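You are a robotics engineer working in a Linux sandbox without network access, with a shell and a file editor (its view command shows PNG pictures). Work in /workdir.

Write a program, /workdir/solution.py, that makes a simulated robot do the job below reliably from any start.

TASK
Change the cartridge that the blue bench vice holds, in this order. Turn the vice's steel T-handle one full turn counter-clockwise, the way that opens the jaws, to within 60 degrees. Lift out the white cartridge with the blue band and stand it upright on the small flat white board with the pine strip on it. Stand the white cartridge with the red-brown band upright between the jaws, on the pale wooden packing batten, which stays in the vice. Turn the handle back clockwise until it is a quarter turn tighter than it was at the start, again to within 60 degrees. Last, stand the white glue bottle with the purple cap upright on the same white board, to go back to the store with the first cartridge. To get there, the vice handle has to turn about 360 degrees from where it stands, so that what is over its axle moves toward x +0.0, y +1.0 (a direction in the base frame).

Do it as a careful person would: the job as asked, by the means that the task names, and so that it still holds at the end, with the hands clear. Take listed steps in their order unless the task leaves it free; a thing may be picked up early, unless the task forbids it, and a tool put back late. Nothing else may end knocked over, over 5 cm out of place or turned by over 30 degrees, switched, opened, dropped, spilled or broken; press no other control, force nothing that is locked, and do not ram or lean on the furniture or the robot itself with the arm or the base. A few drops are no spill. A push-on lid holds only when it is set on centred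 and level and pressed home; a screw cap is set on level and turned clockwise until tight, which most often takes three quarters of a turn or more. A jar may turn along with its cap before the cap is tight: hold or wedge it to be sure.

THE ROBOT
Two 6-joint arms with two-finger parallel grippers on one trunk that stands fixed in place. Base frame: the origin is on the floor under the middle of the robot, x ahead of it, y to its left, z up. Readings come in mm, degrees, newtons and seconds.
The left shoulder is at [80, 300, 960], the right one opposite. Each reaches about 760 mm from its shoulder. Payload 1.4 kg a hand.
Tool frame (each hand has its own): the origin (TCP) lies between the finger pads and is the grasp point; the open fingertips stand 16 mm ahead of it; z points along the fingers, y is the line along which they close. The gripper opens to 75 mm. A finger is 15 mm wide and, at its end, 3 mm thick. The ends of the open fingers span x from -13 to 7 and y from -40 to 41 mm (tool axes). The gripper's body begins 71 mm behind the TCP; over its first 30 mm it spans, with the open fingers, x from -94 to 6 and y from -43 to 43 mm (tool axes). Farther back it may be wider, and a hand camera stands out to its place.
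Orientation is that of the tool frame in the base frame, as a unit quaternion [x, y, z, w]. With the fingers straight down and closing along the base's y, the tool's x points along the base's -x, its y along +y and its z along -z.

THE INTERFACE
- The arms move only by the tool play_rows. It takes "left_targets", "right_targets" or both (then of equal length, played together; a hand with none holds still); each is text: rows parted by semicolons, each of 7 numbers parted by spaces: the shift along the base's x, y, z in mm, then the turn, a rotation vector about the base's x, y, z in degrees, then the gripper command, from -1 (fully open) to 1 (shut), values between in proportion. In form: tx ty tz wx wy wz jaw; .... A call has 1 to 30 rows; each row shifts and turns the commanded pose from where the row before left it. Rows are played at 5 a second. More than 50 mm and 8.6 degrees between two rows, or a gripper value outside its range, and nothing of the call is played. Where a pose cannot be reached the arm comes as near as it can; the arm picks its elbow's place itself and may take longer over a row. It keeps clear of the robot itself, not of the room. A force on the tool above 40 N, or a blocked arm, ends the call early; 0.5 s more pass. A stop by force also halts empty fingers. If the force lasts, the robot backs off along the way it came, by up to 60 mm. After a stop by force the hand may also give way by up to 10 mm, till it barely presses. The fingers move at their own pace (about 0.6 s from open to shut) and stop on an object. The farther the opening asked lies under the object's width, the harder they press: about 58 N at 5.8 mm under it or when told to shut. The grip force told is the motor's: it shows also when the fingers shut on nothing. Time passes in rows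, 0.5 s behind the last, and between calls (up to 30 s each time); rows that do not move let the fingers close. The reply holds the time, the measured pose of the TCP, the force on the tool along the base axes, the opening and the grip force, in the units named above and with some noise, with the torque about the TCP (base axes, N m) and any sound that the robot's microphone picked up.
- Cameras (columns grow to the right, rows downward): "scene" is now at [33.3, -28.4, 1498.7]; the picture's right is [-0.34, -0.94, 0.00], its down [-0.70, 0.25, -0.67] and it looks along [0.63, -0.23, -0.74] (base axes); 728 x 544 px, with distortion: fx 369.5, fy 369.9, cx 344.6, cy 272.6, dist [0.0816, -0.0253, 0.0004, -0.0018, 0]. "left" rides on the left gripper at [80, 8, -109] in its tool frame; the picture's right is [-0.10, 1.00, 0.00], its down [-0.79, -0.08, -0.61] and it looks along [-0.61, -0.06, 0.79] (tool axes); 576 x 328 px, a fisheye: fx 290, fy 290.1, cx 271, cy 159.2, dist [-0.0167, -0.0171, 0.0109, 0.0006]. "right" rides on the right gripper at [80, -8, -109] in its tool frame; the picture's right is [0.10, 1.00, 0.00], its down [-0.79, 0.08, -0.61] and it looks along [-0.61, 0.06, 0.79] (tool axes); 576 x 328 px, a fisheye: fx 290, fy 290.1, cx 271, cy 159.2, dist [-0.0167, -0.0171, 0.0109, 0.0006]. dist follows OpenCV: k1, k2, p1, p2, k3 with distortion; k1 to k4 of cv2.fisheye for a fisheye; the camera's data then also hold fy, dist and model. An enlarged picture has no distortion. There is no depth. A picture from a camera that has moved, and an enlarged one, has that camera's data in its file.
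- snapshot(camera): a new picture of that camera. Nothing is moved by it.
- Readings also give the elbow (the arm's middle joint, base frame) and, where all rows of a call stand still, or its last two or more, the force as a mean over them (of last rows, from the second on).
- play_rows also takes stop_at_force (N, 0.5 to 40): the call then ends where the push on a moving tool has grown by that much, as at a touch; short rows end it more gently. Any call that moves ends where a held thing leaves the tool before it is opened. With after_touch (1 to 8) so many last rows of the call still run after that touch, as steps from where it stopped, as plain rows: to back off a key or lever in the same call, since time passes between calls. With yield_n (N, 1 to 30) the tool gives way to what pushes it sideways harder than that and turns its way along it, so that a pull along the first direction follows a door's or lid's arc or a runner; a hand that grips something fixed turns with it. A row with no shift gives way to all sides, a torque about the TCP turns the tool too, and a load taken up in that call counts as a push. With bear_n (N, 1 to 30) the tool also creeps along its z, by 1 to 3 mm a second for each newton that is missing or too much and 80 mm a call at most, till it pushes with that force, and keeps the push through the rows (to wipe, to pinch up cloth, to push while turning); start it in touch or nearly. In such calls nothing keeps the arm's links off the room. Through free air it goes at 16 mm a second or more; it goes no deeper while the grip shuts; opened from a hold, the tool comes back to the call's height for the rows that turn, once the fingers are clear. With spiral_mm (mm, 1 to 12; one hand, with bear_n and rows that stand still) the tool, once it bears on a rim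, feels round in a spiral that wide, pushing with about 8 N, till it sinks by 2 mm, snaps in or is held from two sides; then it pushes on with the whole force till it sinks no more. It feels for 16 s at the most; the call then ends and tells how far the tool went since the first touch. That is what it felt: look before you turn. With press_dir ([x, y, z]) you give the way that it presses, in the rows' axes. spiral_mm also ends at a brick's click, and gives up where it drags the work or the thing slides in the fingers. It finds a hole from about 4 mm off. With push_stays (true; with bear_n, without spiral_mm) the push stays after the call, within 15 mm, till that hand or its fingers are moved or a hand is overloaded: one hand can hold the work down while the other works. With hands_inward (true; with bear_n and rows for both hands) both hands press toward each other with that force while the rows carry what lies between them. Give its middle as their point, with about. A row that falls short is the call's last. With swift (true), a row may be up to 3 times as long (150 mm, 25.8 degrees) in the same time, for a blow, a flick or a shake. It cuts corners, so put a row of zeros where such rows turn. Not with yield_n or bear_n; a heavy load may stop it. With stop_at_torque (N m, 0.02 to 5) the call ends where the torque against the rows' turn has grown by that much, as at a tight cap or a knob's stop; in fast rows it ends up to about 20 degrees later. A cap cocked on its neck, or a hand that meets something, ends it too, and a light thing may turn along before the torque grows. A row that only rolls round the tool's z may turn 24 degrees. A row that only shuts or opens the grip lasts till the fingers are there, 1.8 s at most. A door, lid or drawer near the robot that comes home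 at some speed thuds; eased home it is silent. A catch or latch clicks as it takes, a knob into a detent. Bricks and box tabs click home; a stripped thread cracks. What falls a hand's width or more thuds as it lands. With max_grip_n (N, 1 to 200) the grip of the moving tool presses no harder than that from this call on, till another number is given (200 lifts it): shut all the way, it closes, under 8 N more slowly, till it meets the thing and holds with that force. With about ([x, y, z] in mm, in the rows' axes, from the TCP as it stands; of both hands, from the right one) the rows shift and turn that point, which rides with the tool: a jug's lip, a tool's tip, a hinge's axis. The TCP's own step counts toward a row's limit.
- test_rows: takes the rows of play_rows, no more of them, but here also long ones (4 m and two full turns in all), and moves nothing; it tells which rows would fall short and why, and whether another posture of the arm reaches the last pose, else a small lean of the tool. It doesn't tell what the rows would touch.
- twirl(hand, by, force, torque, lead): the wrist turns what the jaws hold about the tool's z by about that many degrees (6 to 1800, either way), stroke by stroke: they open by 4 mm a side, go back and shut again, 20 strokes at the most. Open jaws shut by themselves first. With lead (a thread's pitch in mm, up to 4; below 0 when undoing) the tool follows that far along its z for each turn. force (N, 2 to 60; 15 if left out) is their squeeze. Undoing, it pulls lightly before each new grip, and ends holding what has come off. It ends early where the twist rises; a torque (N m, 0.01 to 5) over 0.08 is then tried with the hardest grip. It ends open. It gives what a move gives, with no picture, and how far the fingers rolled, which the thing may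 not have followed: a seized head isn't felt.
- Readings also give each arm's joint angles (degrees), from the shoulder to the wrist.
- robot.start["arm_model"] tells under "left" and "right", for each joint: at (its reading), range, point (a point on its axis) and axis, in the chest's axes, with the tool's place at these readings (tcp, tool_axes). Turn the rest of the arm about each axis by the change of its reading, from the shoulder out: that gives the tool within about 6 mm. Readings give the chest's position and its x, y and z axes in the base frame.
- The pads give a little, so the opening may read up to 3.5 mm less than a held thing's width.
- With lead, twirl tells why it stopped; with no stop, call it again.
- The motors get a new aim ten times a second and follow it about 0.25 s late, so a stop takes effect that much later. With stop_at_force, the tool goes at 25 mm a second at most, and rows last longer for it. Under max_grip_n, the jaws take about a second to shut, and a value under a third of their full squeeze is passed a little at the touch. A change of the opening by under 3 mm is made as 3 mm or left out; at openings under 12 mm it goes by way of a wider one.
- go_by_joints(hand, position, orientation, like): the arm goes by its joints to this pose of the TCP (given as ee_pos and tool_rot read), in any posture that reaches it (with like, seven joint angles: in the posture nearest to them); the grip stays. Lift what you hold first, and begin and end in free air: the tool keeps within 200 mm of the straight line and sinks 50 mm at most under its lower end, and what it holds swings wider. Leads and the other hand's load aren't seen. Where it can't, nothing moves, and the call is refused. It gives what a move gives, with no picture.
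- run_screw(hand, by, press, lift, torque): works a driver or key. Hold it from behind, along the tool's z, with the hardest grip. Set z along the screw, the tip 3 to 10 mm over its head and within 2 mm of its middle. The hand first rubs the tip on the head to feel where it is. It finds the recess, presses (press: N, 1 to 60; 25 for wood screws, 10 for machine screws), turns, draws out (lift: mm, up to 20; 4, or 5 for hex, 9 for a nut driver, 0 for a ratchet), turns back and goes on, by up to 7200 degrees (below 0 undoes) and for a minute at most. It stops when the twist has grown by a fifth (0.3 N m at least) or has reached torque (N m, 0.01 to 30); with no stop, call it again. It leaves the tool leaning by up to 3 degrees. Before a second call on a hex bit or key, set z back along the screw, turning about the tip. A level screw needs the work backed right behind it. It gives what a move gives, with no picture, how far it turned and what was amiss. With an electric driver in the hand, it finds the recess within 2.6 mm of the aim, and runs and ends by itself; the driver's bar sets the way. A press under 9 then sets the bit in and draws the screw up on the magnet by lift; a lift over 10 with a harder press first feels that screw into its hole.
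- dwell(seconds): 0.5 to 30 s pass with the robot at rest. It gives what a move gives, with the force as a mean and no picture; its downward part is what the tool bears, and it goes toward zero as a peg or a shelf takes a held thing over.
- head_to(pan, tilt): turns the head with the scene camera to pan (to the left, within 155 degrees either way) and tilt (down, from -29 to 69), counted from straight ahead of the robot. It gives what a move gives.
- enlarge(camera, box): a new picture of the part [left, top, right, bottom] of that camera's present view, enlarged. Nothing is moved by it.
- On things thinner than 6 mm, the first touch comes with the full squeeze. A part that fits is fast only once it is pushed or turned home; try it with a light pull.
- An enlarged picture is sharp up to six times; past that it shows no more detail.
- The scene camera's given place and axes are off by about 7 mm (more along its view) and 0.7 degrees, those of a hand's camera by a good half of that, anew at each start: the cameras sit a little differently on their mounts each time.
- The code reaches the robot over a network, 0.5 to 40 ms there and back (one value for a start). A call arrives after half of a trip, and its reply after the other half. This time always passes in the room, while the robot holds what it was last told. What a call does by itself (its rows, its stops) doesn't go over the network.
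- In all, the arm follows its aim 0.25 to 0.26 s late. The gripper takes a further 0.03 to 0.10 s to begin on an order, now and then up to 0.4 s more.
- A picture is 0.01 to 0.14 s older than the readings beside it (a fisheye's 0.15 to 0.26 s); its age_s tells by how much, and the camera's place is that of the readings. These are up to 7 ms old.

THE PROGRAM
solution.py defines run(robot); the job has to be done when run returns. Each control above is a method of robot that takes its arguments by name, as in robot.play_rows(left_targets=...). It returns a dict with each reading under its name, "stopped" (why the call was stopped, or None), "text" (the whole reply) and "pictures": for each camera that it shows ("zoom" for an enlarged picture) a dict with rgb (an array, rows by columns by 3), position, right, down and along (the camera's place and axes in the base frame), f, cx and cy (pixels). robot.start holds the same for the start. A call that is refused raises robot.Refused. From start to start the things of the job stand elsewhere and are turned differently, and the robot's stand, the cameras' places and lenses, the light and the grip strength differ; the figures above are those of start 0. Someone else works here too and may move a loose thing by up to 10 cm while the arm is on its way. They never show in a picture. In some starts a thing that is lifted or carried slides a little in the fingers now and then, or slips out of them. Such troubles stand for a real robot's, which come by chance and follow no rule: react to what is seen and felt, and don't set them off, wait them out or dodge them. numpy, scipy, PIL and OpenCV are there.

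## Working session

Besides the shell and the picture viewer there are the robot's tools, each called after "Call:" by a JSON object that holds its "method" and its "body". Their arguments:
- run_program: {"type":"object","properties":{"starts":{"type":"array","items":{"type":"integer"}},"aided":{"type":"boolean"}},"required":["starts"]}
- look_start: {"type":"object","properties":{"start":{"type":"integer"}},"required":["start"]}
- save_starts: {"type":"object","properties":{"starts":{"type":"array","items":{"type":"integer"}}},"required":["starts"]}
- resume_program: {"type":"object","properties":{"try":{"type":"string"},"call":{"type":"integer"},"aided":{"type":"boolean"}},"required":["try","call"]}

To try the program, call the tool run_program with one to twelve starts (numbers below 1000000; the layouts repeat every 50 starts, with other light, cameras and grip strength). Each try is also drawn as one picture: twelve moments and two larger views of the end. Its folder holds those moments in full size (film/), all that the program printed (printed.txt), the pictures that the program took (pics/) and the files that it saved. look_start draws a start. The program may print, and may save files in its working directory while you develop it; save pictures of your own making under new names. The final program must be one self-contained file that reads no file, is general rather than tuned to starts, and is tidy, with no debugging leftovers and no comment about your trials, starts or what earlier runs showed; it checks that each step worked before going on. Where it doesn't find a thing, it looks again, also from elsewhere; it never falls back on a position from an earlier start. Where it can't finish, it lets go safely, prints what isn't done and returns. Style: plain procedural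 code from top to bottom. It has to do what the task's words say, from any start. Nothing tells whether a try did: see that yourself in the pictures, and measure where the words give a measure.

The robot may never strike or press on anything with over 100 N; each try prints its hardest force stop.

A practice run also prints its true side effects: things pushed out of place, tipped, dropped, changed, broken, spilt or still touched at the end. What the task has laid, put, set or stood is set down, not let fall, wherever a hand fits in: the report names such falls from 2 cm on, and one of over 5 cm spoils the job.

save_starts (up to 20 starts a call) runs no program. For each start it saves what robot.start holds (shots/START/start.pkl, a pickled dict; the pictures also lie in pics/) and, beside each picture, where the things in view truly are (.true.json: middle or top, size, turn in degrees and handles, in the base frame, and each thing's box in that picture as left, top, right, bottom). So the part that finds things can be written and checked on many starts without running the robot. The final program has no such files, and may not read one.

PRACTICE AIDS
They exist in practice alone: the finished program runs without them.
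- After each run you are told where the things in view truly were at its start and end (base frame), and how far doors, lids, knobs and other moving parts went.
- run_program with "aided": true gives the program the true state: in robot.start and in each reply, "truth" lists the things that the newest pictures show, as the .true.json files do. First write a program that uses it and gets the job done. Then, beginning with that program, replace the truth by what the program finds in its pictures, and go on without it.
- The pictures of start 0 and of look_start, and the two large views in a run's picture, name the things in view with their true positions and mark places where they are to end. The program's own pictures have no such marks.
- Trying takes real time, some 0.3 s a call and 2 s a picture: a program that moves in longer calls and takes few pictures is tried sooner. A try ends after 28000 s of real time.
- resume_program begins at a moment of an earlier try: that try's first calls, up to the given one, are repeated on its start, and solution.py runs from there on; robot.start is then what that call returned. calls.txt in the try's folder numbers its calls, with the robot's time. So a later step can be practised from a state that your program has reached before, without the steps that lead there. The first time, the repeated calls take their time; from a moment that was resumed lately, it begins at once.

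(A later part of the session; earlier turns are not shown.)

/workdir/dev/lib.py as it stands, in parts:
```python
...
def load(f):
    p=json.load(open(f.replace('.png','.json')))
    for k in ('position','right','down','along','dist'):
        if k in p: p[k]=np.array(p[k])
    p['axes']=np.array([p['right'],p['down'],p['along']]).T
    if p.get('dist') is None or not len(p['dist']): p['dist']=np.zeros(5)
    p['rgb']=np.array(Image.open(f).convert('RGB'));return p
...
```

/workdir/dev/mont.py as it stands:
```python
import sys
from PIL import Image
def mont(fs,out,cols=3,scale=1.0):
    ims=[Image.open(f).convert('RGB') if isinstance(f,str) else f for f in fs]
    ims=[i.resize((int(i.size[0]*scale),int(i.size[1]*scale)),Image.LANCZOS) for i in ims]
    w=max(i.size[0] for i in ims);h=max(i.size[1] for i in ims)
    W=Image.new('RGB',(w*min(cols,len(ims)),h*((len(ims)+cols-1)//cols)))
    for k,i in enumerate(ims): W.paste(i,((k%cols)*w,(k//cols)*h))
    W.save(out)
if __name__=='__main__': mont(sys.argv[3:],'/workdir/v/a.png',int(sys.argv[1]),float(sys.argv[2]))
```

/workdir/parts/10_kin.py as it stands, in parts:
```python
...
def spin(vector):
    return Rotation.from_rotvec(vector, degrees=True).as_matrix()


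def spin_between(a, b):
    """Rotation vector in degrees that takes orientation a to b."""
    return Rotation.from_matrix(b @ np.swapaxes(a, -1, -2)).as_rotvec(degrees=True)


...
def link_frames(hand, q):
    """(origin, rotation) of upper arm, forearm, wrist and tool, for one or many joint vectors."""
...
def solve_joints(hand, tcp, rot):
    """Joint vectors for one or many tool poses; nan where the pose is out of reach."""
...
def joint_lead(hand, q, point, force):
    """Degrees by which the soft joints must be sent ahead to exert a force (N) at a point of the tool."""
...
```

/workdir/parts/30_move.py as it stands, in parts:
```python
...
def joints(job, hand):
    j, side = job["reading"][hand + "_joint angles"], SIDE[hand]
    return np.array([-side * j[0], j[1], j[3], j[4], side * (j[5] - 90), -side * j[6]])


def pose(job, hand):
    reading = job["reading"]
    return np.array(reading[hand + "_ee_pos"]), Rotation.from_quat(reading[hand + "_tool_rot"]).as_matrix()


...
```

View /workdir/runs/013_start2/film.png

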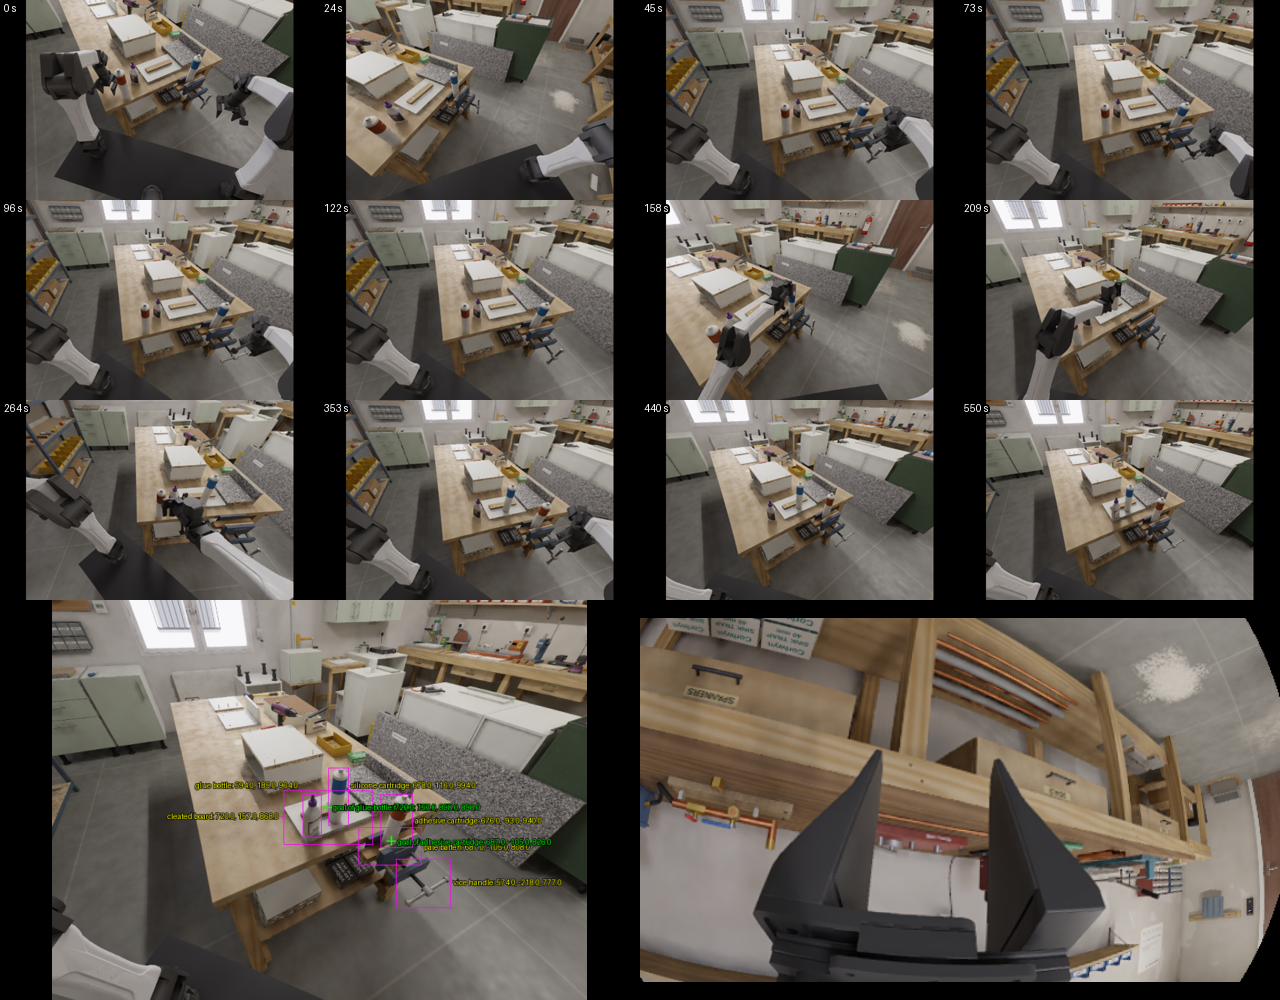

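```bash
cd /workdir; cat > dev/gaps.py <<'E'
from lib import *
out=[]
for run in sorted(glob.glob('runs/01[2-9]_*')):
    if not os.path.exists(run+'/log.pkl'): continue
    L=pickle.load(open(run+'/log.pkl','rb'));cmd={};prev=None
    for i,(c,k,r,_,st) in enumerate(L):
        if c!='play_rows': continue
        hand=list(k)[0].split('_')[0];job={'reading':r};T,R=pose(job,hand)
        rows=np.array([[float(x) for x in t.split()] for t in list(k.values())[0].split(';')])
        if hand not in cmd: cmd[hand]=(T,R,T);continue
        t,rot,last=cmd[hand]
        for row in rows: t=t+row[:3];rot=spin(row[3:6])@rot
        q=solve_joints(hand,t,rot)-joints(job,hand)
        if r['stopped']:
            out.append((np.linalg.norm(t-last),np.linalg.norm(spin_between(R,rot)),np.linalg.norm(T-last),q,run,i+1,r['stopped'][:70]));t,rot=T,R
        else: out.append((np.linalg.norm(t-T),np.linalg.norm(spin_between(R,rot)),np.linalg.norm(T-last),q,run,i+1,''))
        cmd[hand]=(t,rot,T)
out.sort(key=lambda o:-o[0])
for o in out[:60]: print('%.0f mm %.1f deg moved %.0f'%o[:3],*o[3:])
E
cd dev; cd ..; PYTHONPATH=dev python3 dev/gaps.py; for d in runs/01[23]_*; do echo $d $(awk '/stroke/{c=($5>$6)} c&&/crank/&&$3<85&&$3>-100&&$4<100{printf "%s:%s ",$4,$6}' $d/notes.txt | cut -c1-400); done
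```

```text
runs/012_start1 -1.30:8.50 -27.80:8.00 -57.10:6.70 -82.10:6.20 41.90:9.50 17.80:9.50 -6.00:9.50 -34.10:8.60 -65.20:7.20 -91.70:6.50 19.50:6.40 1.40:7.70 -17.40:8.80 -37.60:9.90 -60.70:10.30 -81.80:12.70 -88.00:16.00
runs/012_start14 -12.90:8.00 -35.40:8.20 -59.20:8.30 -84.00:8.00 17.40:6.80 10.00:7.90 0.50:8.50 -22.10:8.80 -52.00:7.60 -77.60:7.10 16.80:6.10 11.60:7.40 4.80:8.30 -5.30:8.60 -27.60:9.00 -50.40:9.50 -73.20:10.50 -87.70:13.20
runs/012_start63 -25.00:6.80 -49.90:6.50 -72.90:6.80 -84.90:6.70 80.70:10.50 56.20:10.40 22.20:8.70 -7.50:7.40 -33.50:6.80 -57.60:6.80 -74.30:6.90 62.00:11.40 30.50:10.10 0.00:8.90 -22.50:9.20 -46.20:9.30 -71.80:8.80 -86.70:9.50
runs/012_start64 -7.90:7.40 -31.50:7.40 -58.80:6.70 -83.50:6.50 18.40:6.90 9.30:7.90 -14.90:7.80 -41.30:7.40 -68.80:6.60 -92.90:6.60 21.50:6.90 13.70:7.70 4.70:8.30 -16.70:8.80 -38.00:9.40 -60.60:10.10 -81.40:12.40 -87.50:15.90 -88.90:18.30
runs/012_start7 -2.40:8.20 -29.10:7.60 -53.80:7.40 -77.60:7.50 -93.90:7.80 78.50:9.50 55.30:9.90 26.80:8.80 -3.40:7.70 -31.80:6.80 -56.10:6.70 -78.80:7.30 54.50:7.30 45.70:8.20 25.00:8.90 2.90:9.20 -17.50:9.90 -39.60:10.40 -61.60:11.30 -82.80:13.00 -86.00:15.10
runs/013_start2 -18.80:7.50 -45.00:6.80 -67.70:7.20 -86.00:6.70 89.40:10.60 80.20:11.40 54.20:11.00 16.20:8.70 -13.10:7.50 -39.50:6.80 -64.60:6.40 -80.50:6.50 68.70:10.90 40.40:10.20 5.90:8.30 -13.40:9.40 -36.40:9.80 -58.50:10.40 -82.60:10.40 -88.00:10.90
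runs/013_start3 -10.00:7.30 -38.50:6.20 -38.50:13.60 -48.30:5.80 -73.80:5.30 -87.40:5.20 91.60:8.40 84.90:10.30 73.70:10.60 47.20:10.00 12.10:8.00 -17.80:6.70 -43.50:6.20 -67.40:6.20 -89.30:5.70 93.20:9.90 84.70:11.20 59.50:10.80 30.20:9.80 0.80:8.80 -20.40:9.40 -41.90:10.10 -69.90:8.80 -87.60:9.30
runs/013_start4 -14.80:8.20 -42.70:7.20 -68.00:6.80 -90.40:6.40 90.80:10.20 81.20:11.10 57.70:11.30 26.70:9.60 -4.70:8.20 -32.20:7.40 -58.20:6.80 -81.20:7.20 -89.80:7.40 91.60:10.70 81.50:11.50 59.10:12.00 27.60:10.20 -3.80:8.70 -25.70:9.20 -47.50:9.70 -70.70:10.00 -87.90:10.70
runs/013_start5 -4.70:7.10 -30.00:6.80 -54.20:6.70 -79.40:5.90 -88.40:5.90 84.30:8.70 62.00:10.00 37.90:9.90 5.50:7.90 -22.10:7.10 -46.00:7.20 -69.00:7.70 -87.70:8.20 86.30:10.40 62.00:10.10 53.50:16.10 46.20:9.30 23.50:9.60 -1.20:9.50 -23.60:9.90 -46.70:10.10 -70.00:10.60 -86.50:12.60
runs/013_start6 -16.50:7.80 -42.30:7.00 -66.70:6.70 -89.90:4.60 84.00:10.00 74.10:11.30 49.60:11.10 23.80:10.60 -5.30:9.20 -34.70:7.10 -59.40:6.60 -83.80:6.20 -90.70:5.40 77.90:9.50 54.40:9.80 30.00:9.60 3.90:9.10 -25.00:7.50 -49.50:7.20 -72.00:8.60 -86.70:12.30
runs/013_start7 -2.80:8.00 -29.20:7.50 -53.20:7.40 -76.80:7.70 -92.00:8.10 80.40:10.00 57.90:10.80 31.10:10.00 -0.30:8.70 -30.60:7.50 -56.80:6.90 -80.10:7.20 -97.00:7.20 75.50:9.70 52.40:10.10 29.20:10.30 2.60:9.80 -17.60:10.50 -39.40:11.00 -61.60:11.60 -81.80:13.50 -86.50:16.40 -87.90:18.60 -88.70:20.30Traceback (most recent call last):
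  File "/workdir/dev/gaps.py", line 1, in <module>
    from lib import *
  File "/workdir/dev/lib.py", line 5, in <module>
    for f in sorted(glob.glob('/workdir/parts/[1-8]*.py')): exec(compile(open(f).read(),f,'exec'))
                                                            ~~~~^^^^^^^^^^^^^^^^^^^^^^^^^^^^^^^^^^
  File "/workdir/parts/10_kin.py", line 1, in <module>
    import cv2
ModuleNotFoundError: No module named 'cv2'
```

```bash
cd /workdir; python3 dev/gaps.py | cut -c1-190
```

```text
153 mm 26.4 deg moved 38 [  1.1  -0.9 -12.9  38.8   8.8   0.4] runs/012_start64 97 
151 mm 27.4 deg moved 39 [  1.4  -0.7 -11.5  38.2   9.2   0.8] runs/012_start64 98 
149 mm 25.1 deg moved 37 [ 1.4 -2.8 -9.  35.7  8.2  0.9] runs/012_start14 98 
148 mm 22.9 deg moved 34 [  0.6  -1.5 -15.3  38.    8.9   0.3] runs/012_start64 96 
145 mm 27.8 deg moved 39 [ 2.4 -2.8 -5.9 35.   8.9  1.8] runs/012_start14 71 
145 mm 25.5 deg moved 1 [ 1.8 -5.5 -0.3 29.7 10.4 -0.1] runs/012_start64 52 
145 mm 25.7 deg moved 46 [ 1.9 -2.3 -7.7 34.7  8.   0.6] runs/012_start14 99 
144 mm 11.8 deg moved 73 [ -0.2  17.2 -55.1  47.9   5.3   8.8] runs/012_start64 122 
144 mm 10.2 deg moved 248 [ 3.2  nan  nan  nan -2.6 -0.1] runs/012_start64 123 
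144 mm 24.8 deg moved 1 [ 1.7 -6.   0.1 28.9 10.3 -0. ] runs/012_start64 51 
144 mm 24.5 deg moved 1 [ 2.4 -5.7 -0.5 29.1 10.  -0.4] runs/012_start14 53 
144 mm 24.1 deg moved 0 [ 2.3 -5.9 -0.2 28.8 10.  -0.4] runs/012_start14 52 
144 mm 24.2 deg moved 1 [ 1.7 -6.4  0.5 28.3 10.2 -0. ] runs/012_start64 50 
143 mm 23.6 deg moved 1 [ 2.3 -6.1 -0.1 28.3  9.9 -0.3] runs/012_start14 51 
143 mm 10.7 deg moved 5 [  0.5  18.3 -52.   42.6   4.6   4.1] runs/012_start64 170 
143 mm 10.3 deg moved 27 [  0.5  17.9 -51.3  41.9   4.6   3.8] runs/012_start64 169 
142 mm 28.1 deg moved 43 [ 2.3 -2.7 -4.  32.8 11.1  1.5] runs/012_start64 69 
141 mm 10.1 deg moved 65 [  2.5  17.9 -54.1  45.7   0.8   2.9] runs/012_start64 171 
141 mm 26.3 deg moved 40 [ 1.8 -3.2 -5.8 33.3 10.4  1.4] runs/012_start64 68 
140 mm 11.6 deg moved 4 [ -2.4  26.4 -61.1  41.8   9.2   4.9] runs/012_start64 162 
140 mm 28.3 deg moved 45 [ 2.6 -2.1 -4.6 33.4  9.8  1.8] runs/012_start14 72 
140 mm 11.0 deg moved 6 [ 3.2  nan  nan  nan -3.   0. ] runs/012_start64 124 
139 mm 24.4 deg moved 43 [  1.3  -1.1 -11.7  35.5   9.3   0.7] runs/012_start64 99 
139 mm 30.7 deg moved 8 [ 3.5 -2.   1.8 29.2 11.4  1.3] runs/012_start14 236 
139 mm 11.0 deg moved 19 [ -0.7  18.3 -49.7  39.5   7.    4. ] runs/012_start64 168 
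139 mm 20.6 deg moved 33 [  1.1  -3.  -12.   34.2   7.8   0.9] runs/012_start14 97 
139 mm 25.7 deg moved 1 [ 1.7 -5.1  0.3 28.4 11.3  0. ] runs/012_start1 50 
138 mm 11.2 deg moved 3 [ -1.7  17.3 -48.4  38.5   8.5   3.9] runs/012_start64 167 
138 mm 9.6 deg moved 74 [  3.7  16.1 -51.   44.   -1.    6.3] runs/012_start14 123 
138 mm 10.3 deg moved 1 [  2.3  17.7 -53.6  45.5   0.6   3.1] runs/012_start64 172 
138 mm 11.3 deg moved 62 [ -1.8  17.5 -48.7  38.6   8.7   4.1] runs/012_start64 166 
138 mm 18.0 deg moved 26 [  0.4  -2.3 -17.   35.5   8.1   0.4] runs/012_start64 95 
138 mm 27.5 deg moved 38 [ 1.6 -2.2 -7.7 34.  13.4  1.7] runs/012_start1 66 
138 mm 10.7 deg moved 41 [  2.9  20.5 -64.4  54.3  -3.1   1.3] runs/012_start64 130 
138 mm 28.3 deg moved 39 [ 1.8 -1.6 -7.8 34.4 13.1  2. ] runs/012_start1 84 
137 mm 25.2 deg moved 1 [ 1.6 -5.3  0.5 27.9 11.3  0. ] runs/012_start1 49 
137 mm 9.2 deg moved 250 [ 3.1  nan  nan  nan -2.   2.1] runs/012_start14 124 
137 mm 12.0 deg moved 295 [ -2.5  25.9 -59.8  41.4   9.1   4.9] runs/012_start64 161 
136 mm 24.0 deg moved 42 [ 1.9 -2.2 -8.3 33.3  8.5  0.4] runs/012_start14 100 
136 mm 12.4 deg moved 267 [ -0.4  25.3 -75.5  60.8   6.1   7.4] runs/012_start64 278 
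136 mm 29.4 deg moved 45 [ 2.  -1.  -6.  32.9 14.3  1.6] runs/012_start1 67 
136 mm 10.6 deg moved 1 [  2.3  17.4 -52.9  45.4   0.4   3.1] runs/012_start64 173 
135 mm 30.7 deg moved 5 [ 2.9 -1.4  1.8 29.2  8.8  1.4] runs/012_start14 235 
135 mm 12.5 deg moved 34 [ 4.8  nan  nan  nan -9.6 -1.4] runs/012_start64 160 
135 mm 22.9 deg moved 37 [ 1.9 -3.7 -8.  33.2  8.   1.8] runs/012_start14 70 
134 mm 10.6 deg moved 4 [ -0.4  24.7 -57.7  40.1   6.8   6.6] runs/012_start14 167 
134 mm 81.5 deg moved 29 [  7.7  -2.2   1.6 -21.8 -70.3  62.6] runs/013_start2 290 stopped in row 4 (left hand): the held thing left the tool; the comman
134 mm 9.8 deg moved 4 [  3.3  10.1 -44.6  43.1  -0.8   7.7] runs/012_start1 163 
134 mm 14.4 deg moved 6 [ -4.6  16.4 -61.1  47.8  14.3   4.6] runs/012_start64 277 
133 mm 14.4 deg moved 27 [ -4.6  15.4 -59.1  47.4  14.2   4.7] runs/012_start64 276 
133 mm 9.9 deg moved 65 [  3.3  10.5 -44.6  42.8  -0.8   7.4] runs/012_start1 162 
133 mm 9.6 deg moved 3 [  1.9  16.5 -47.8  39.8   2.6   5.5] runs/012_start14 175 
133 mm 10.9 deg moved 0 [  2.4  17.3 -52.2  45.2   0.2   3. ] runs/012_start64 174 
133 mm 11.2 deg moved 2 [  1.3  10.7 -44.3  42.4   3.    9.8] runs/012_start1 161 
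133 mm 29.1 deg moved 45 [ 1.9 -0.5 -6.9 33.  14.1  1.9] runs/012_start1 85 
133 mm 10.6 deg moved 6 [ -0.4  24.5 -56.6  39.3   6.6   6.5] runs/012_start14 166 
132 mm 9.1 deg moved 66 [  3.4  16.  -49.5  42.3  -0.8   4.3] runs/012_start14 176 
132 mm 9.7 deg moved 27 [  1.9  16.6 -47.5  39.4   2.8   5.4] runs/012_start14 174 
132 mm 10.6 deg moved 75 [  3.7  11.8 -46.3  43.7  -1.    7.5] runs/012_start1 110 
132 mm 11.0 deg moved 1 [  1.3  10.8 -44.1  42.    3.    9.5] runs/012_start1 160 
```

```bash
cd /workdir; cat > dev/gaps.py <<'E'
from lib import *
out=[]
for run in sorted(glob.glob('runs/01[2-9]_*')):
    if not os.path.exists(run+'/log.pkl'): continue
    L=pickle.load(open(run+'/log.pkl','rb'));last={}
    for i,(c,k,r,_,st) in enumerate(L):
        if c!='play_rows': continue
        hand=list(k)[0].split('_')[0];job={'reading':r};T,R=pose(job,hand);q=joints(job,hand)
        lead=joint_lead(hand,q,*st['push'][hand]);t=link_frames(hand,q+lead)[3][0]-link_frames(hand,q)[3][0]
        rows=np.array([[float(x) for x in t.split()] for t in list(k.values())[0].split(';')])
        out.append((np.linalg.norm(t),np.linalg.norm(T-last.get(hand,T)),np.linalg.norm(rows[:,:3].sum(0)),lead,run,i+1,r[hand+'_gripper_width'],(r['stopped'] or '')[:70]));last[hand]=T
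out.sort(key=lambda o:-o[0])
print('cranks');
for o in [o for o in out if o[6]<25 and o[1]<10][:12]: print('%.0f mm moved %.0f of %.0f'%o[:3],*o[3:])
print('loads');
for o in [o for o in out if o[6]>25][:34]: print('%.0f mm moved %.0f of %.0f'%o[:3],*o[3:])
E
python3 dev/gaps.py | cut -c1-190; grep -rh "blocked" runs/*/notes.txt runs/*/printed.txt | sort | uniq -c | sort -rn | head
```

```text
cranks
114 mm moved 1 of 2 [ 1.8 -3.5  0.2 23.2  9.6  1.4] runs/012_start64 52 19.2 
114 mm moved 1 of 2 [ 1.8 -3.6  0.2 23.1  9.5  1.4] runs/012_start64 51 19.2 
113 mm moved 1 of 33 [ 1.8 -3.6  0.1 23.   9.4  1.3] runs/012_start64 50 19.2 
111 mm moved 1 of 1 [ 1.8 -3.4  0.2 22.4  9.5  1.4] runs/012_start14 53 19.2 
111 mm moved 0 of 2 [ 1.8 -3.5  0.2 22.3  9.5  1.4] runs/012_start14 52 19.2 
110 mm moved 1 of 2 [ 1.8 -3.3  0.3 22.2 11.3  1.4] runs/012_start1 50 19.2 
110 mm moved 1 of 34 [ 1.8 -3.5  0.2 22.2  9.4  1.4] runs/012_start14 51 19.2 
110 mm moved 1 of 24 [ 1.7 -3.4  0.2 22.2 11.2  1.4] runs/012_start1 49 19.2 
89 mm moved 2 of 33 [ 1.5 -2.9 -0.  17.4 10.   1.4] runs/012_start1 48 19.2 
84 mm moved 2 of 34 [ 1.6 -2.8 -0.1 16.5  8.3  1.3] runs/012_start64 49 19.2 
82 mm moved 5 of 36 [ 1.6 -2.8 -0.2 15.8  8.3  1.4] runs/012_start14 50 19.2 
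68 mm moved 8 of 11 [1.9 4.3 4.  6.7 4.8 0.9] runs/012_start14 236 19.2 
loads
60 mm moved 62 of 132 [ 0.  -2.1 -1.4 -5.2 -0.   0. ] runs/013_start2 121 45.0 
60 mm moved 9 of 9 [ 0.  -2.  -1.4 -5.2 -0.   0. ] runs/013_start2 122 45.0 
56 mm moved 58 of 128 [ 0.  -1.9 -1.4 -5.1 -0.  -0. ] runs/012_start63 99 45.6 
56 mm moved 11 of 12 [ 0.  -1.9 -1.4 -5.1 -0.  -0. ] runs/012_start63 100 45.6 
56 mm moved 1 of 3 [ 0.  -1.9 -1.3 -5.1 -0.  -0. ] runs/013_start3 157 45.2 
56 mm moved 0 of 9 [ 0.  -2.  -1.3 -5.  -0.   0. ] runs/012_start63 159 43.3 
56 mm moved 0 of 9 [ 0.  -2.  -1.3 -5.  -0.   0. ] runs/012_start63 160 43.3 
56 mm moved 1 of 9 [ 0.  -2.  -1.3 -5.  -0.   0. ] runs/012_start63 161 43.3 
56 mm moved 1 of 9 [ 0.  -2.  -1.3 -5.  -0.  -0. ] runs/012_start63 158 43.3 
56 mm moved 68 of 66 [ 0.  -1.9 -1.3 -5.  -0.  -0. ] runs/013_start3 155 45.2 
56 mm moved 12 of 15 [ 0.  -1.9 -1.3 -5.  -0.  -0. ] runs/013_start3 156 45.2 
55 mm moved 3 of 12 [ 0.  -2.  -1.3 -5.  -0.1 -0. ] runs/012_start63 157 43.3 
55 mm moved 23 of 90 [ 0.  -1.9 -1.4 -5.1 -0.   0. ] runs/013_start2 169 45.2 
55 mm moved 68 of 66 [ 0.  -2.  -1.3 -5.  -0.1 -0. ] runs/012_start63 156 43.3 
55 mm moved 59 of 127 [ 0.  -1.9 -1.4 -5.  -0.  -0. ] runs/013_start3 97 45.9 
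55 mm moved 13 of 11 [ 0.  -1.9 -1.4 -5.1 -0.  -0. ] runs/013_start3 98 45.9 
54 mm moved 0 of 4 [ 0.  -1.9 -1.3 -4.8 -0.  -0. ] runs/013_start6 155 45.1 
54 mm moved 0 of 4 [ 0.  -1.9 -1.3 -4.8 -0.  -0. ] runs/013_start6 154 45.1 
53 mm moved 1 of 4 [ 0.  -1.9 -1.3 -4.8 -0.  -0.1] runs/013_start6 153 45.1 
53 mm moved 1 of 29 [ 0.  -1.9 -1.3 -4.9 -0.   0. ] runs/013_start2 171 45.2 
53 mm moved 23 of 10 [ 0.  -1.9 -1.3 -4.8 -0.   0. ] runs/013_start2 170 45.2 stopped in row 3 (right hand): the arm was blocked; the commanded pose
53 mm moved 2 of 5 [ 0.  -1.9 -1.3 -4.8 -0.  -0. ] runs/013_start6 152 45.1 
53 mm moved 7 of 13 [ 0.  -1.9 -1.3 -4.7 -0.  -0.1] runs/013_start6 151 45.1 
53 mm moved 4 of 79 [ 0.  -1.9 -1.3 -4.7 -0.  -0. ] runs/013_start6 158 45.1 
53 mm moved 68 of 68 [ 0.  -1.9 -1.3 -4.7 -0.  -0. ] runs/013_start6 150 45.1 
53 mm moved 69 of 69 [ 0.  -1.8 -1.3 -5.1 -0.   0. ] runs/013_start2 190 44.5 
52 mm moved 5 of 13 [ 0.  -1.9 -1.3 -4.7 -0.  -0.1] runs/013_start6 162 45.1 
52 mm moved 2 of 3 [ 0.  -1.8 -1.3 -5.1  0.   0. ] runs/013_start2 192 44.5 
52 mm moved 8 of 12 [ 0.  -1.8 -1.3 -5.1 -0.   0. ] runs/013_start2 191 44.5 
52 mm moved 10 of 8 [ 0.  -1.9 -1.3 -4.7 -0.  -0.1] runs/013_start6 163 45.1 
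52 mm moved 182 of 183 [ 0.  -1.8 -1.4 -5.   0.1 -0. ] runs/013_start3 99 45.9 
52 mm moved 4 of 11 [ 0.  -1.8 -1.3 -5.1  0.1 -0. ] runs/013_start3 108 45.5 
52 mm moved 29 of 42 [ 0.  -1.8 -1.3 -5.1  0.1 -0. ] runs/013_start3 107 45.9 
52 mm moved 3 of 5 [ 0.  -1.8 -1.3 -5.1 -0.   0. ] runs/013_start2 132 45.0 
      1 STOP 99 stopped in row 4 (right hand): the arm was blocked; the commanded pose is now the measured one
      1 STOP 98 stopped in row 6 (left hand): the arm was blocked; the commanded pose is now the measured one
      1 STOP 97 stopped in row 3 (right hand): the arm was blocked; the commanded pose is now the measured one
      1 STOP 97 stopped in row 10 (left hand): the arm was blocked; the commanded pose is now the measured one
      1 STOP 79 stopped in row 5 (right hand): the arm was blocked (hand on something outside); the commanded pose is now the measured one
      1 STOP 62 stopped in row 4 (right hand): the arm was blocked (hand on something outside); the commanded pose is now the measured one
      1 STOP 58 stopped in row 7 (left hand): the arm was blocked (hand on something outside); the commanded pose is now the measured one
      1 STOP 51 stopped in row 4 (right hand): the arm was blocked (hand on something outside); the commanded pose is now the measured one
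      1 STOP 47 stopped in row 5 (right hand): the arm was blocked (hand on something outside); the commanded pose is now the measured one
      1 STOP 46 stopped in row 5 (right hand): the arm was blocked (hand on something outside); the commanded pose is now the measured one
```

```bash
cd /workdir; for f in $(grep -l "blocked" runs/*/printed.txt runs/*/notes.txt 2>/dev/null); do d=$(dirname $f); python3 - $d <<'E'
import pickle,sys,numpy as np,os
np.set_printoptions(precision=1,suppress=True,linewidth=220)
d=sys.argv[1]
if os.path.exists(d+'/log.pkl'):
  L=pickle.load(open(d+'/log.pkl','rb'))
  for i,e in enumerate(L):
    c,k,r=e[:3]
    if c=='play_rows' and r.get('stopped') and 'blocked' in r['stopped']:
        key=[x for x in k if x.endswith('targets')][0];hand=key.split('_')[0]
        out=[]
        for j in (i-2,i-1,i):
            if L[j][0]!='play_rows' or key not in L[j][1]: continue
            rows=np.array([[float(x) for x in t.split()] for t in L[j][1][key].split(';')])
            out.append('n%d %s -> %s'%(len(rows),rows[:,:3].sum(0),np.array(L[j][2][hand+'_ee_pos'])))
        print(d,i+1,r['stopped'][8:75],'w',r[hand+'_gripper_width'],'t %.1f'%(r['time_s']-[x for x in L[:i] if 'time_s' in x[2]][-1][2]['time_s']),'\n     ',' | '.join(out))
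E
done
```

```text
runs/008_start4 154 in row 4 (right hand): the arm was blocked (hand on something outsi w 16.3 t 1.1 
      n5 [-27.    6.4  -8.7] -> [ 532.2 -217.9  729.2] | n5 [-26.6   8.1  -6.5] -> [ 530.2 -216.2  726.1] | n5 [-26.1   7.6  -3.9] -> [ 541.1 -223.1  741.2]
runs/008_start4 174 in row 5 (right hand): the arm was blocked (hand on something outsi w 16.6 t 2.0 
      n5 [-26.5   7.4 -11.8] -> [ 536.5 -217.3  734.1] | n5 [-26.9   6.5  -9.2] -> [ 533.7 -216.2  730.6] | n5 [-26.6   8.   -6.9] -> [ 542.7 -222.1  742.4]
runs/009_start1 254 in row 3 (left hand): the arm was blocked; the commanded pose is no w 27.4 t 1.7 
      n4 [-1.7  1.3  9.5] -> [ 561.9 -226.  1071.3] | n3 [-0.2 -0.   2.6] -> [ 560.4 -225.9 1054.3]
runs/009_start13 46 in row 5 (right hand): the arm was blocked (hand on something outsi w 18.9 t 2.1 
      n6 [-34.4  15.7 -13.4] -> [ 564.7 -170.3  845. ] | n5 [-27.   11.4  -8.9] -> [ 562.8 -167.6  844.7] | n5 [-23.2   8.7  -5.4] -> [ 567.1 -172.9  846.1]
runs/009_start13 58 in row 7 (left hand): the arm was blocked (hand on something outsid w 17.3 t 2.5 
      n7 [-30.6  30.8 -31.4] -> [ 558.2 -181.7  847.8] | n8 [-41.6  40.7 -41.4] -> [ 534.4 -159.   841.6] | n7 [-34.1  33.2 -36.9] -> [ 512.3 -138.1  827.7]
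runs/009_start13 232 in row 4 (right hand): the arm was blocked (hand on something outsi w 19.0 t 1.8 
      n4 [  8.4 -11.5   2.5] -> [ 540.2 -146.5  844.5] | n4 [  8.4 -11.2   4.3] -> [ 541.7 -147.9  845.6] | n4 [  7.6 -11.8   2.9] -> [ 538.6 -142.6  845.7]
runs/009_start13 247 in row 4 (right hand): the arm was blocked (hand on something outsi w 19.6 t 1.9 
      n4 [  7.6 -11.9   3.2] -> [ 547.  -154.4  846.4] | n4 [  6.8 -12.3   2.2] -> [ 548.5 -156.1  847. ] | n4 [  5.9 -12.5   0.8] -> [ 545.5 -150.5  847.9]
runs/009_start15 45 in row 4 (right hand): the arm was blocked (hand on something outsi w 19.1 t 1.8 
      n6 [-34.1  17.2 -10.4] -> [ 566.5 -245.   845.1] | n5 [-28.3  12.5  -8. ] -> [ 564.  -242.3  845.1] | n4 [-20.9   8.3  -4.2] -> [ 567.7 -246.6  847.1]
runs/009_start15 97 in row 10 (left hand): the arm was blocked; the commanded pose is n w 44.6 t 3.0 
      n3 [0. 0. 0.] -> [ 680.4 -100.2  989. ] | n10 [ 1.5 -0.9 61.7] -> [680.3 -99.4 987.7]
runs/009_start15 98 in row 6 (left hand): the arm was blocked; the commanded pose is no w 44.6 t 2.3 
      n10 [ 1.5 -0.9 61.7] -> [680.3 -99.4 987.7] | n6 [-2.3  3.3 73.7] -> [676.4 -92.2 985.6]
runs/009_start15 104 in row 3 (left hand): the arm was blocked; the commanded pose is no w 44.6 t 1.7 
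      n8 [ 48.6 107.6  27. ] -> [ 729.6    6.3 1087. ] | n3 [1.8 2.7 1.3] -> [ 731.3    8.1 1091.3] | n3 [ 0.5  0.5 -2.6] -> [ 729.5    8.8 1060.4]
runs/009_start15 105 in row 4 (left hand): the arm was blocked; the commanded pose is no w 44.6 t 1.8 
      n3 [1.8 2.7 1.3] -> [ 731.3    8.1 1091.3] | n3 [ 0.5  0.5 -2.6] -> [ 729.5    8.8 1060.4] | n4 [-0.5  1.1 23.3] -> [ 728.4    9.4 1040.1]
runs/009_start15 107 in row 4 (left hand): the arm was blocked; the commanded pose is no w 44.2 t 1.8 
      n4 [-0.5  1.1 23.3] -> [ 728.4    9.4 1040.1] | n4 [-1.   1.2 40.3] -> [ 731.     9.  1043.1] | n4 [-2.6  1.3 37.3] -> [ 728.3    9.5 1045.8]
runs/009_start15 112 in row 4 (left hand): the arm was blocked; the commanded pose is no w 44.2 t 1.9 
      n8 [-1.1  1.4 45.2] -> [ 732.1    8.5 1050.7] | n4 [-2.7  1.3 30.6] -> [ 730.1    8.7 1063.2]
runs/009_start15 114 in row 4 (left hand): the arm was blocked; the commanded pose is no w 44.2 t 1.9 
      n4 [-2.7  1.3 30.6] -> [ 730.1    8.7 1063.2] | n4 [-0.7  1.  20.9] -> [ 731.9    9.3 1059.7] | n4 [-2.2  0.5 23.4] -> [ 728.4    9.7 1042.9]
runs/009_start15 115 in row 4 (left hand): the arm was blocked; the commanded pose is no w 44.2 t 1.8 
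      n4 [-0.7  1.  20.9] -> [ 731.9    9.3 1059.7] | n4 [-2.2  0.5 23.4] -> [ 728.4    9.7 1042.9] | n4 [-0.9  0.8 38. ] -> [ 729.2    9.7 1039.4]
runs/009_start15 211 in row 5 (right hand): the arm was blocked (hand on something outsi w 18.8 t 2.1 
      n6 [ 20.9 -32.6  22.2] -> [ 511.3 -188.9  820.4] | n5 [ 18.5 -29.1  11.2] -> [ 514.5 -193.4  825. ] | n5 [ 16.9 -21.9  13.2] -> [ 515.1 -193.5  829.6]
runs/009_start15 241 in row 4 (right hand): the arm was blocked (hand on something outsi w 19.1 t 1.9 
      n4 [  8.8 -10.6   5.2] -> [ 538.3 -218.4  846.3] | n4 [  8.5 -10.6   6.1] -> [ 539.4 -219.7  846.9] | n4 [  7.7 -11.2   5. ] -> [ 535.7 -214.4  846.6]
runs/009_start15 256 in row 4 (right hand): the arm was blocked (hand on something outsi w 19.5 t 1.9 
      n4 [  8.3 -11.1   5. ] -> [ 542.  -222.8  845.7] | n4 [  7.8 -11.3   5.3] -> [ 542.6 -223.5  846.1] | n4 [  7.4 -11.5   5.6] -> [ 538.7 -217.5  846.1]
runs/009_start15 272 in row 4 (right hand): the arm was blocked (hand on something outsi w 19.5 t 1.8 
      n4 [  8.1 -11.4   4.4] -> [ 543.9 -224.9  845.9] | n4 [  7.7 -11.6   4.8] -> [ 544.4 -225.9  846.1] | n4 [  7.2 -11.8   4.8] -> [ 540.5 -219.5  846.4]
runs/009_start2 51 in row 4 (right hand): the arm was blocked (hand on something outsi w 18.4 t 1.8 
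      n6 [-35.5  18.3  -9.7] -> [ 570.8 -246.4  844.9] | n5 [-29.1  13.4  -7.7] -> [ 567.3 -242.2  845.5] | n4 [-21.6   8.3  -5.4] -> [ 570.2 -247.   847.5]
runs/009_start2 200 in row 5 (right hand): the arm was blocked (hand on something outsi w 17.9 t 2.1 
      n6 [ 18.8 -34.4  10.9] -> [ 525.  -201.8  834.6] | n5 [ 15.9 -28.7  -0.5] -> [ 529.6 -208.2  838. ] | n5 [ 15.2 -23.2   4.2] -> [ 528.8 -205.5  839. ]
runs/009_start2 214 in row 4 (right hand): the arm was blocked (hand on something outsi w 17.9 t 1.8 
      n4 [  9.  -10.    6.4] -> [ 533.4 -211.8  841.6] | n4 [  8.5 -10.3   6.3] -> [ 534.  -212.9  841.7] | n4 [  8.2 -10.5   6.8] -> [ 531.2 -207.   841.5]
runs/009_start2 228 in row 4 (right hand): the arm was blocked (hand on something outsi w 18.2 t 1.9 
      n4 [  8.8 -10.5   5.5] -> [ 537.9 -216.8  842.9] | n4 [  8.4 -10.6   6. ] -> [ 538.7 -218.2  843.4] | n4 [  7.8 -11.1   5.4] -> [ 535.7 -212.2  843. ]
runs/009_start2 245 in row 4 (right hand): the arm was blocked (hand on something outsi w 18.8 t 1.8 
      n4 [  8.1 -11.2   4.7] -> [ 542.5 -223.4  846.4] | n4 [  7.5 -11.4   4.6] -> [ 543.6 -224.3  846.6] | n4 [  7.1 -11.6   4.8] -> [ 539.9 -217.4  846.4]
runs/009_start2 261 in row 4 (right hand): the arm was blocked (hand on something outsi w 19.0 t 1.8 
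      n4 [  7.6 -11.7   4.6] -> [ 545.8 -226.7  846.2] | n4 [  7.  -11.9   4.3] -> [ 546.2 -227.8  846. ] | n4 [  6.5 -12.1   4.7] -> [ 542.3 -220.3  846.6]
runs/009_start20 132 in row 4 (right hand): the arm was blocked (hand on something outsi w 17.5 t 1.2 
      n5 [-3.3 32.2 16.3] -> [ 163.4 -553.9  825.1] | n5 [-3.  26.6 14. ] -> [ 162.6 -549.3  827.4] | n4 [-2.1 16.3  9.4] -> [ 162.9 -557.7  825.4]
runs/009_start20 226 in row 4 (right hand): the arm was blocked (hand on something outsi w 17.6 t 1.5 
      n5 [ -0.1 -24.1 -15.4] -> [ 163.5 -534.4  845.2] | n5 [ -0.5 -21.3 -15.6] -> [ 162.7 -551.6  835.5] | n4 [ -2.7   5.6 -21.5] -> [ 161.9 -545.5  841.2]
runs/009_start23 47 in row 5 (right hand): the arm was blocked (hand on something outsi w 17.8 t 2.1 
      n6 [-39.9  22.6  -7.4] -> [ 578.  -251.1  841.8] | n5 [-30.7  16.6  -8.1] -> [ 574.5 -246.   843.7] | n5 [-27.4  13.   -6.2] -> [ 571.1 -246.3  847.8]
runs/009_start23 97 in row 3 (right hand): the arm was blocked; the commanded pose is n w 44.2 t 1.6 
      n7 [43.4 96.3 37.3] -> [ 724.4   16.6 1122.4] | n7 [  7.5   0.6 -33. ] -> [ 731.2   17.3 1077.5] | n3 [-2.4 -1.5 10.1] -> [ 731.3   17.5 1050.2]
runs/009_start23 99 in row 4 (right hand): the arm was blocked; the commanded pose is n w 44.2 t 1.8 
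      n3 [-2.4 -1.5 10.1] -> [ 731.3   17.5 1050.2] | n4 [-4.4 -2.6 32.7] -> [ 730.5   15.8 1052.1] | n4 [-3.7 -1.2 31.1] -> [ 728.8   16.  1049. ]
runs/009_start23 105 in row 3 (right hand): the arm was blocked; the commanded pose is n w 44.2 t 1.6 
      n7 [-1.4 -0.6 41.4] -> [ 726.1   14.8 1090.1] | n3 [2.1 0.7 0.1] -> [ 724.7   14.  1066.1]
runs/009_start23 181 in row 5 (right hand): the arm was blocked (hand on something outsi w 17.8 t 2.0 
      n6 [ 17.  -35.5   0.8] -> [ 529.4 -211.1  840. ] | n5 [ 15.4 -24.5  -0.4] -> [ 533.5 -216.9  842.1] | n5 [ 14.5 -23.2   2.5] -> [ 533.5 -213.2  843.4]
runs/009_start23 213 in row 4 (right hand): the arm was blocked (hand on something outsi w 18.0 t 1.8 
      n5 [ 15.  -26.8  -2.7] -> [ 534.3 -214.9  842.5] | n5 [ 13.9 -23.6  -0.1] -> [ 537.7 -219.4  843.1] | n4 [ 10.3 -20.    0.2] -> [ 536.2 -213.6  844.4]
runs/009_start23 227 in row 4 (right hand): the arm was blocked (hand on something outsi w 18.2 t 1.8 
      n4 [  8.6 -10.7   5.2] -> [ 539.9 -219.7  845.2] | n4 [  8.2 -10.9   5.5] -> [ 540.7 -221.2  845.7] | n4 [  7.6 -11.3   4.9] -> [ 538.  -213.9  845.3]
runs/009_start23 242 in row 4 (right hand): the arm was blocked (hand on something outsi w 18.7 t 1.8 
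      n4 [  8.1 -11.3   4.9] -> [ 543.6 -224.5  844.7] | n4 [  7.4 -11.6   4.4] -> [ 544.2 -225.7  844.6] | n4 [  7.  -11.8   4.6] -> [ 541.  -217.7  844.5]
runs/009_start28 79 in row 5 (right hand): the arm was blocked (hand on something outsi w 18.2 t 2.0 
      n6 [-6.3 37.5 14.9] -> [ 228.8 -549.3  831. ] | n5 [-4.7 27.4 11.1] -> [ 228.4 -542.4  833.1] | n5 [-4.7 24.  11.4] -> [ 227.  -547.9  833. ]
runs/009_start9 62 in row 4 (right hand): the arm was blocked (hand on something outsi w 18.4 t 1.8 
      n6 [-8.7 41.7 11.8] -> [ 214.4 -545.9  831.1] | n5 [-8.3 33.3  8.4] -> [ 212.2 -532.3  836.4] | n4 [-6.8 21.6  3.4] -> [ 214.  -535.6  840.4]
runs/010_start0 198 in row 6 (right hand): the arm was blocked (hand on something outsi w 18.4 t 2.2 
      n6 [  6.2 -42.5  18.1] -> [ 273.3 -407.7  827.6] | n6 [  7.1 -36.9  13.5] -> [ 273.7 -417.8  835.6] | n6 [  3.  -38.1  11.6] -> [ 271.3 -460.3  852.8]
runs/013_start2 170 in row 3 (right hand): the arm was blocked; the commanded pose is n w 45.2 t 1.7 
      n3 [0. 0. 0.] -> [ 392.7  307.6 1047.6] | n11 [ 0.2 -0.  90.4] -> [ 393.5  308.4 1070.8] | n3 [-0.8 -1.3  9.5] -> [ 391.2  303.9 1048.6]
runs/013_start2 173 in row 8 (right hand): the arm was blocked; the commanded pose is n w 44.5 t 2.6 
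      n4 [ 0.   0.5 29.1] -> [ 391.5  304.4 1049.9] | n19 [ 202.3 -321.    -1.6] -> [ 591.9  -13.3 1046.1] | n8 [-1.6 -2.8 43.9] -> [ 587.2  -16.8 1043.6]
```

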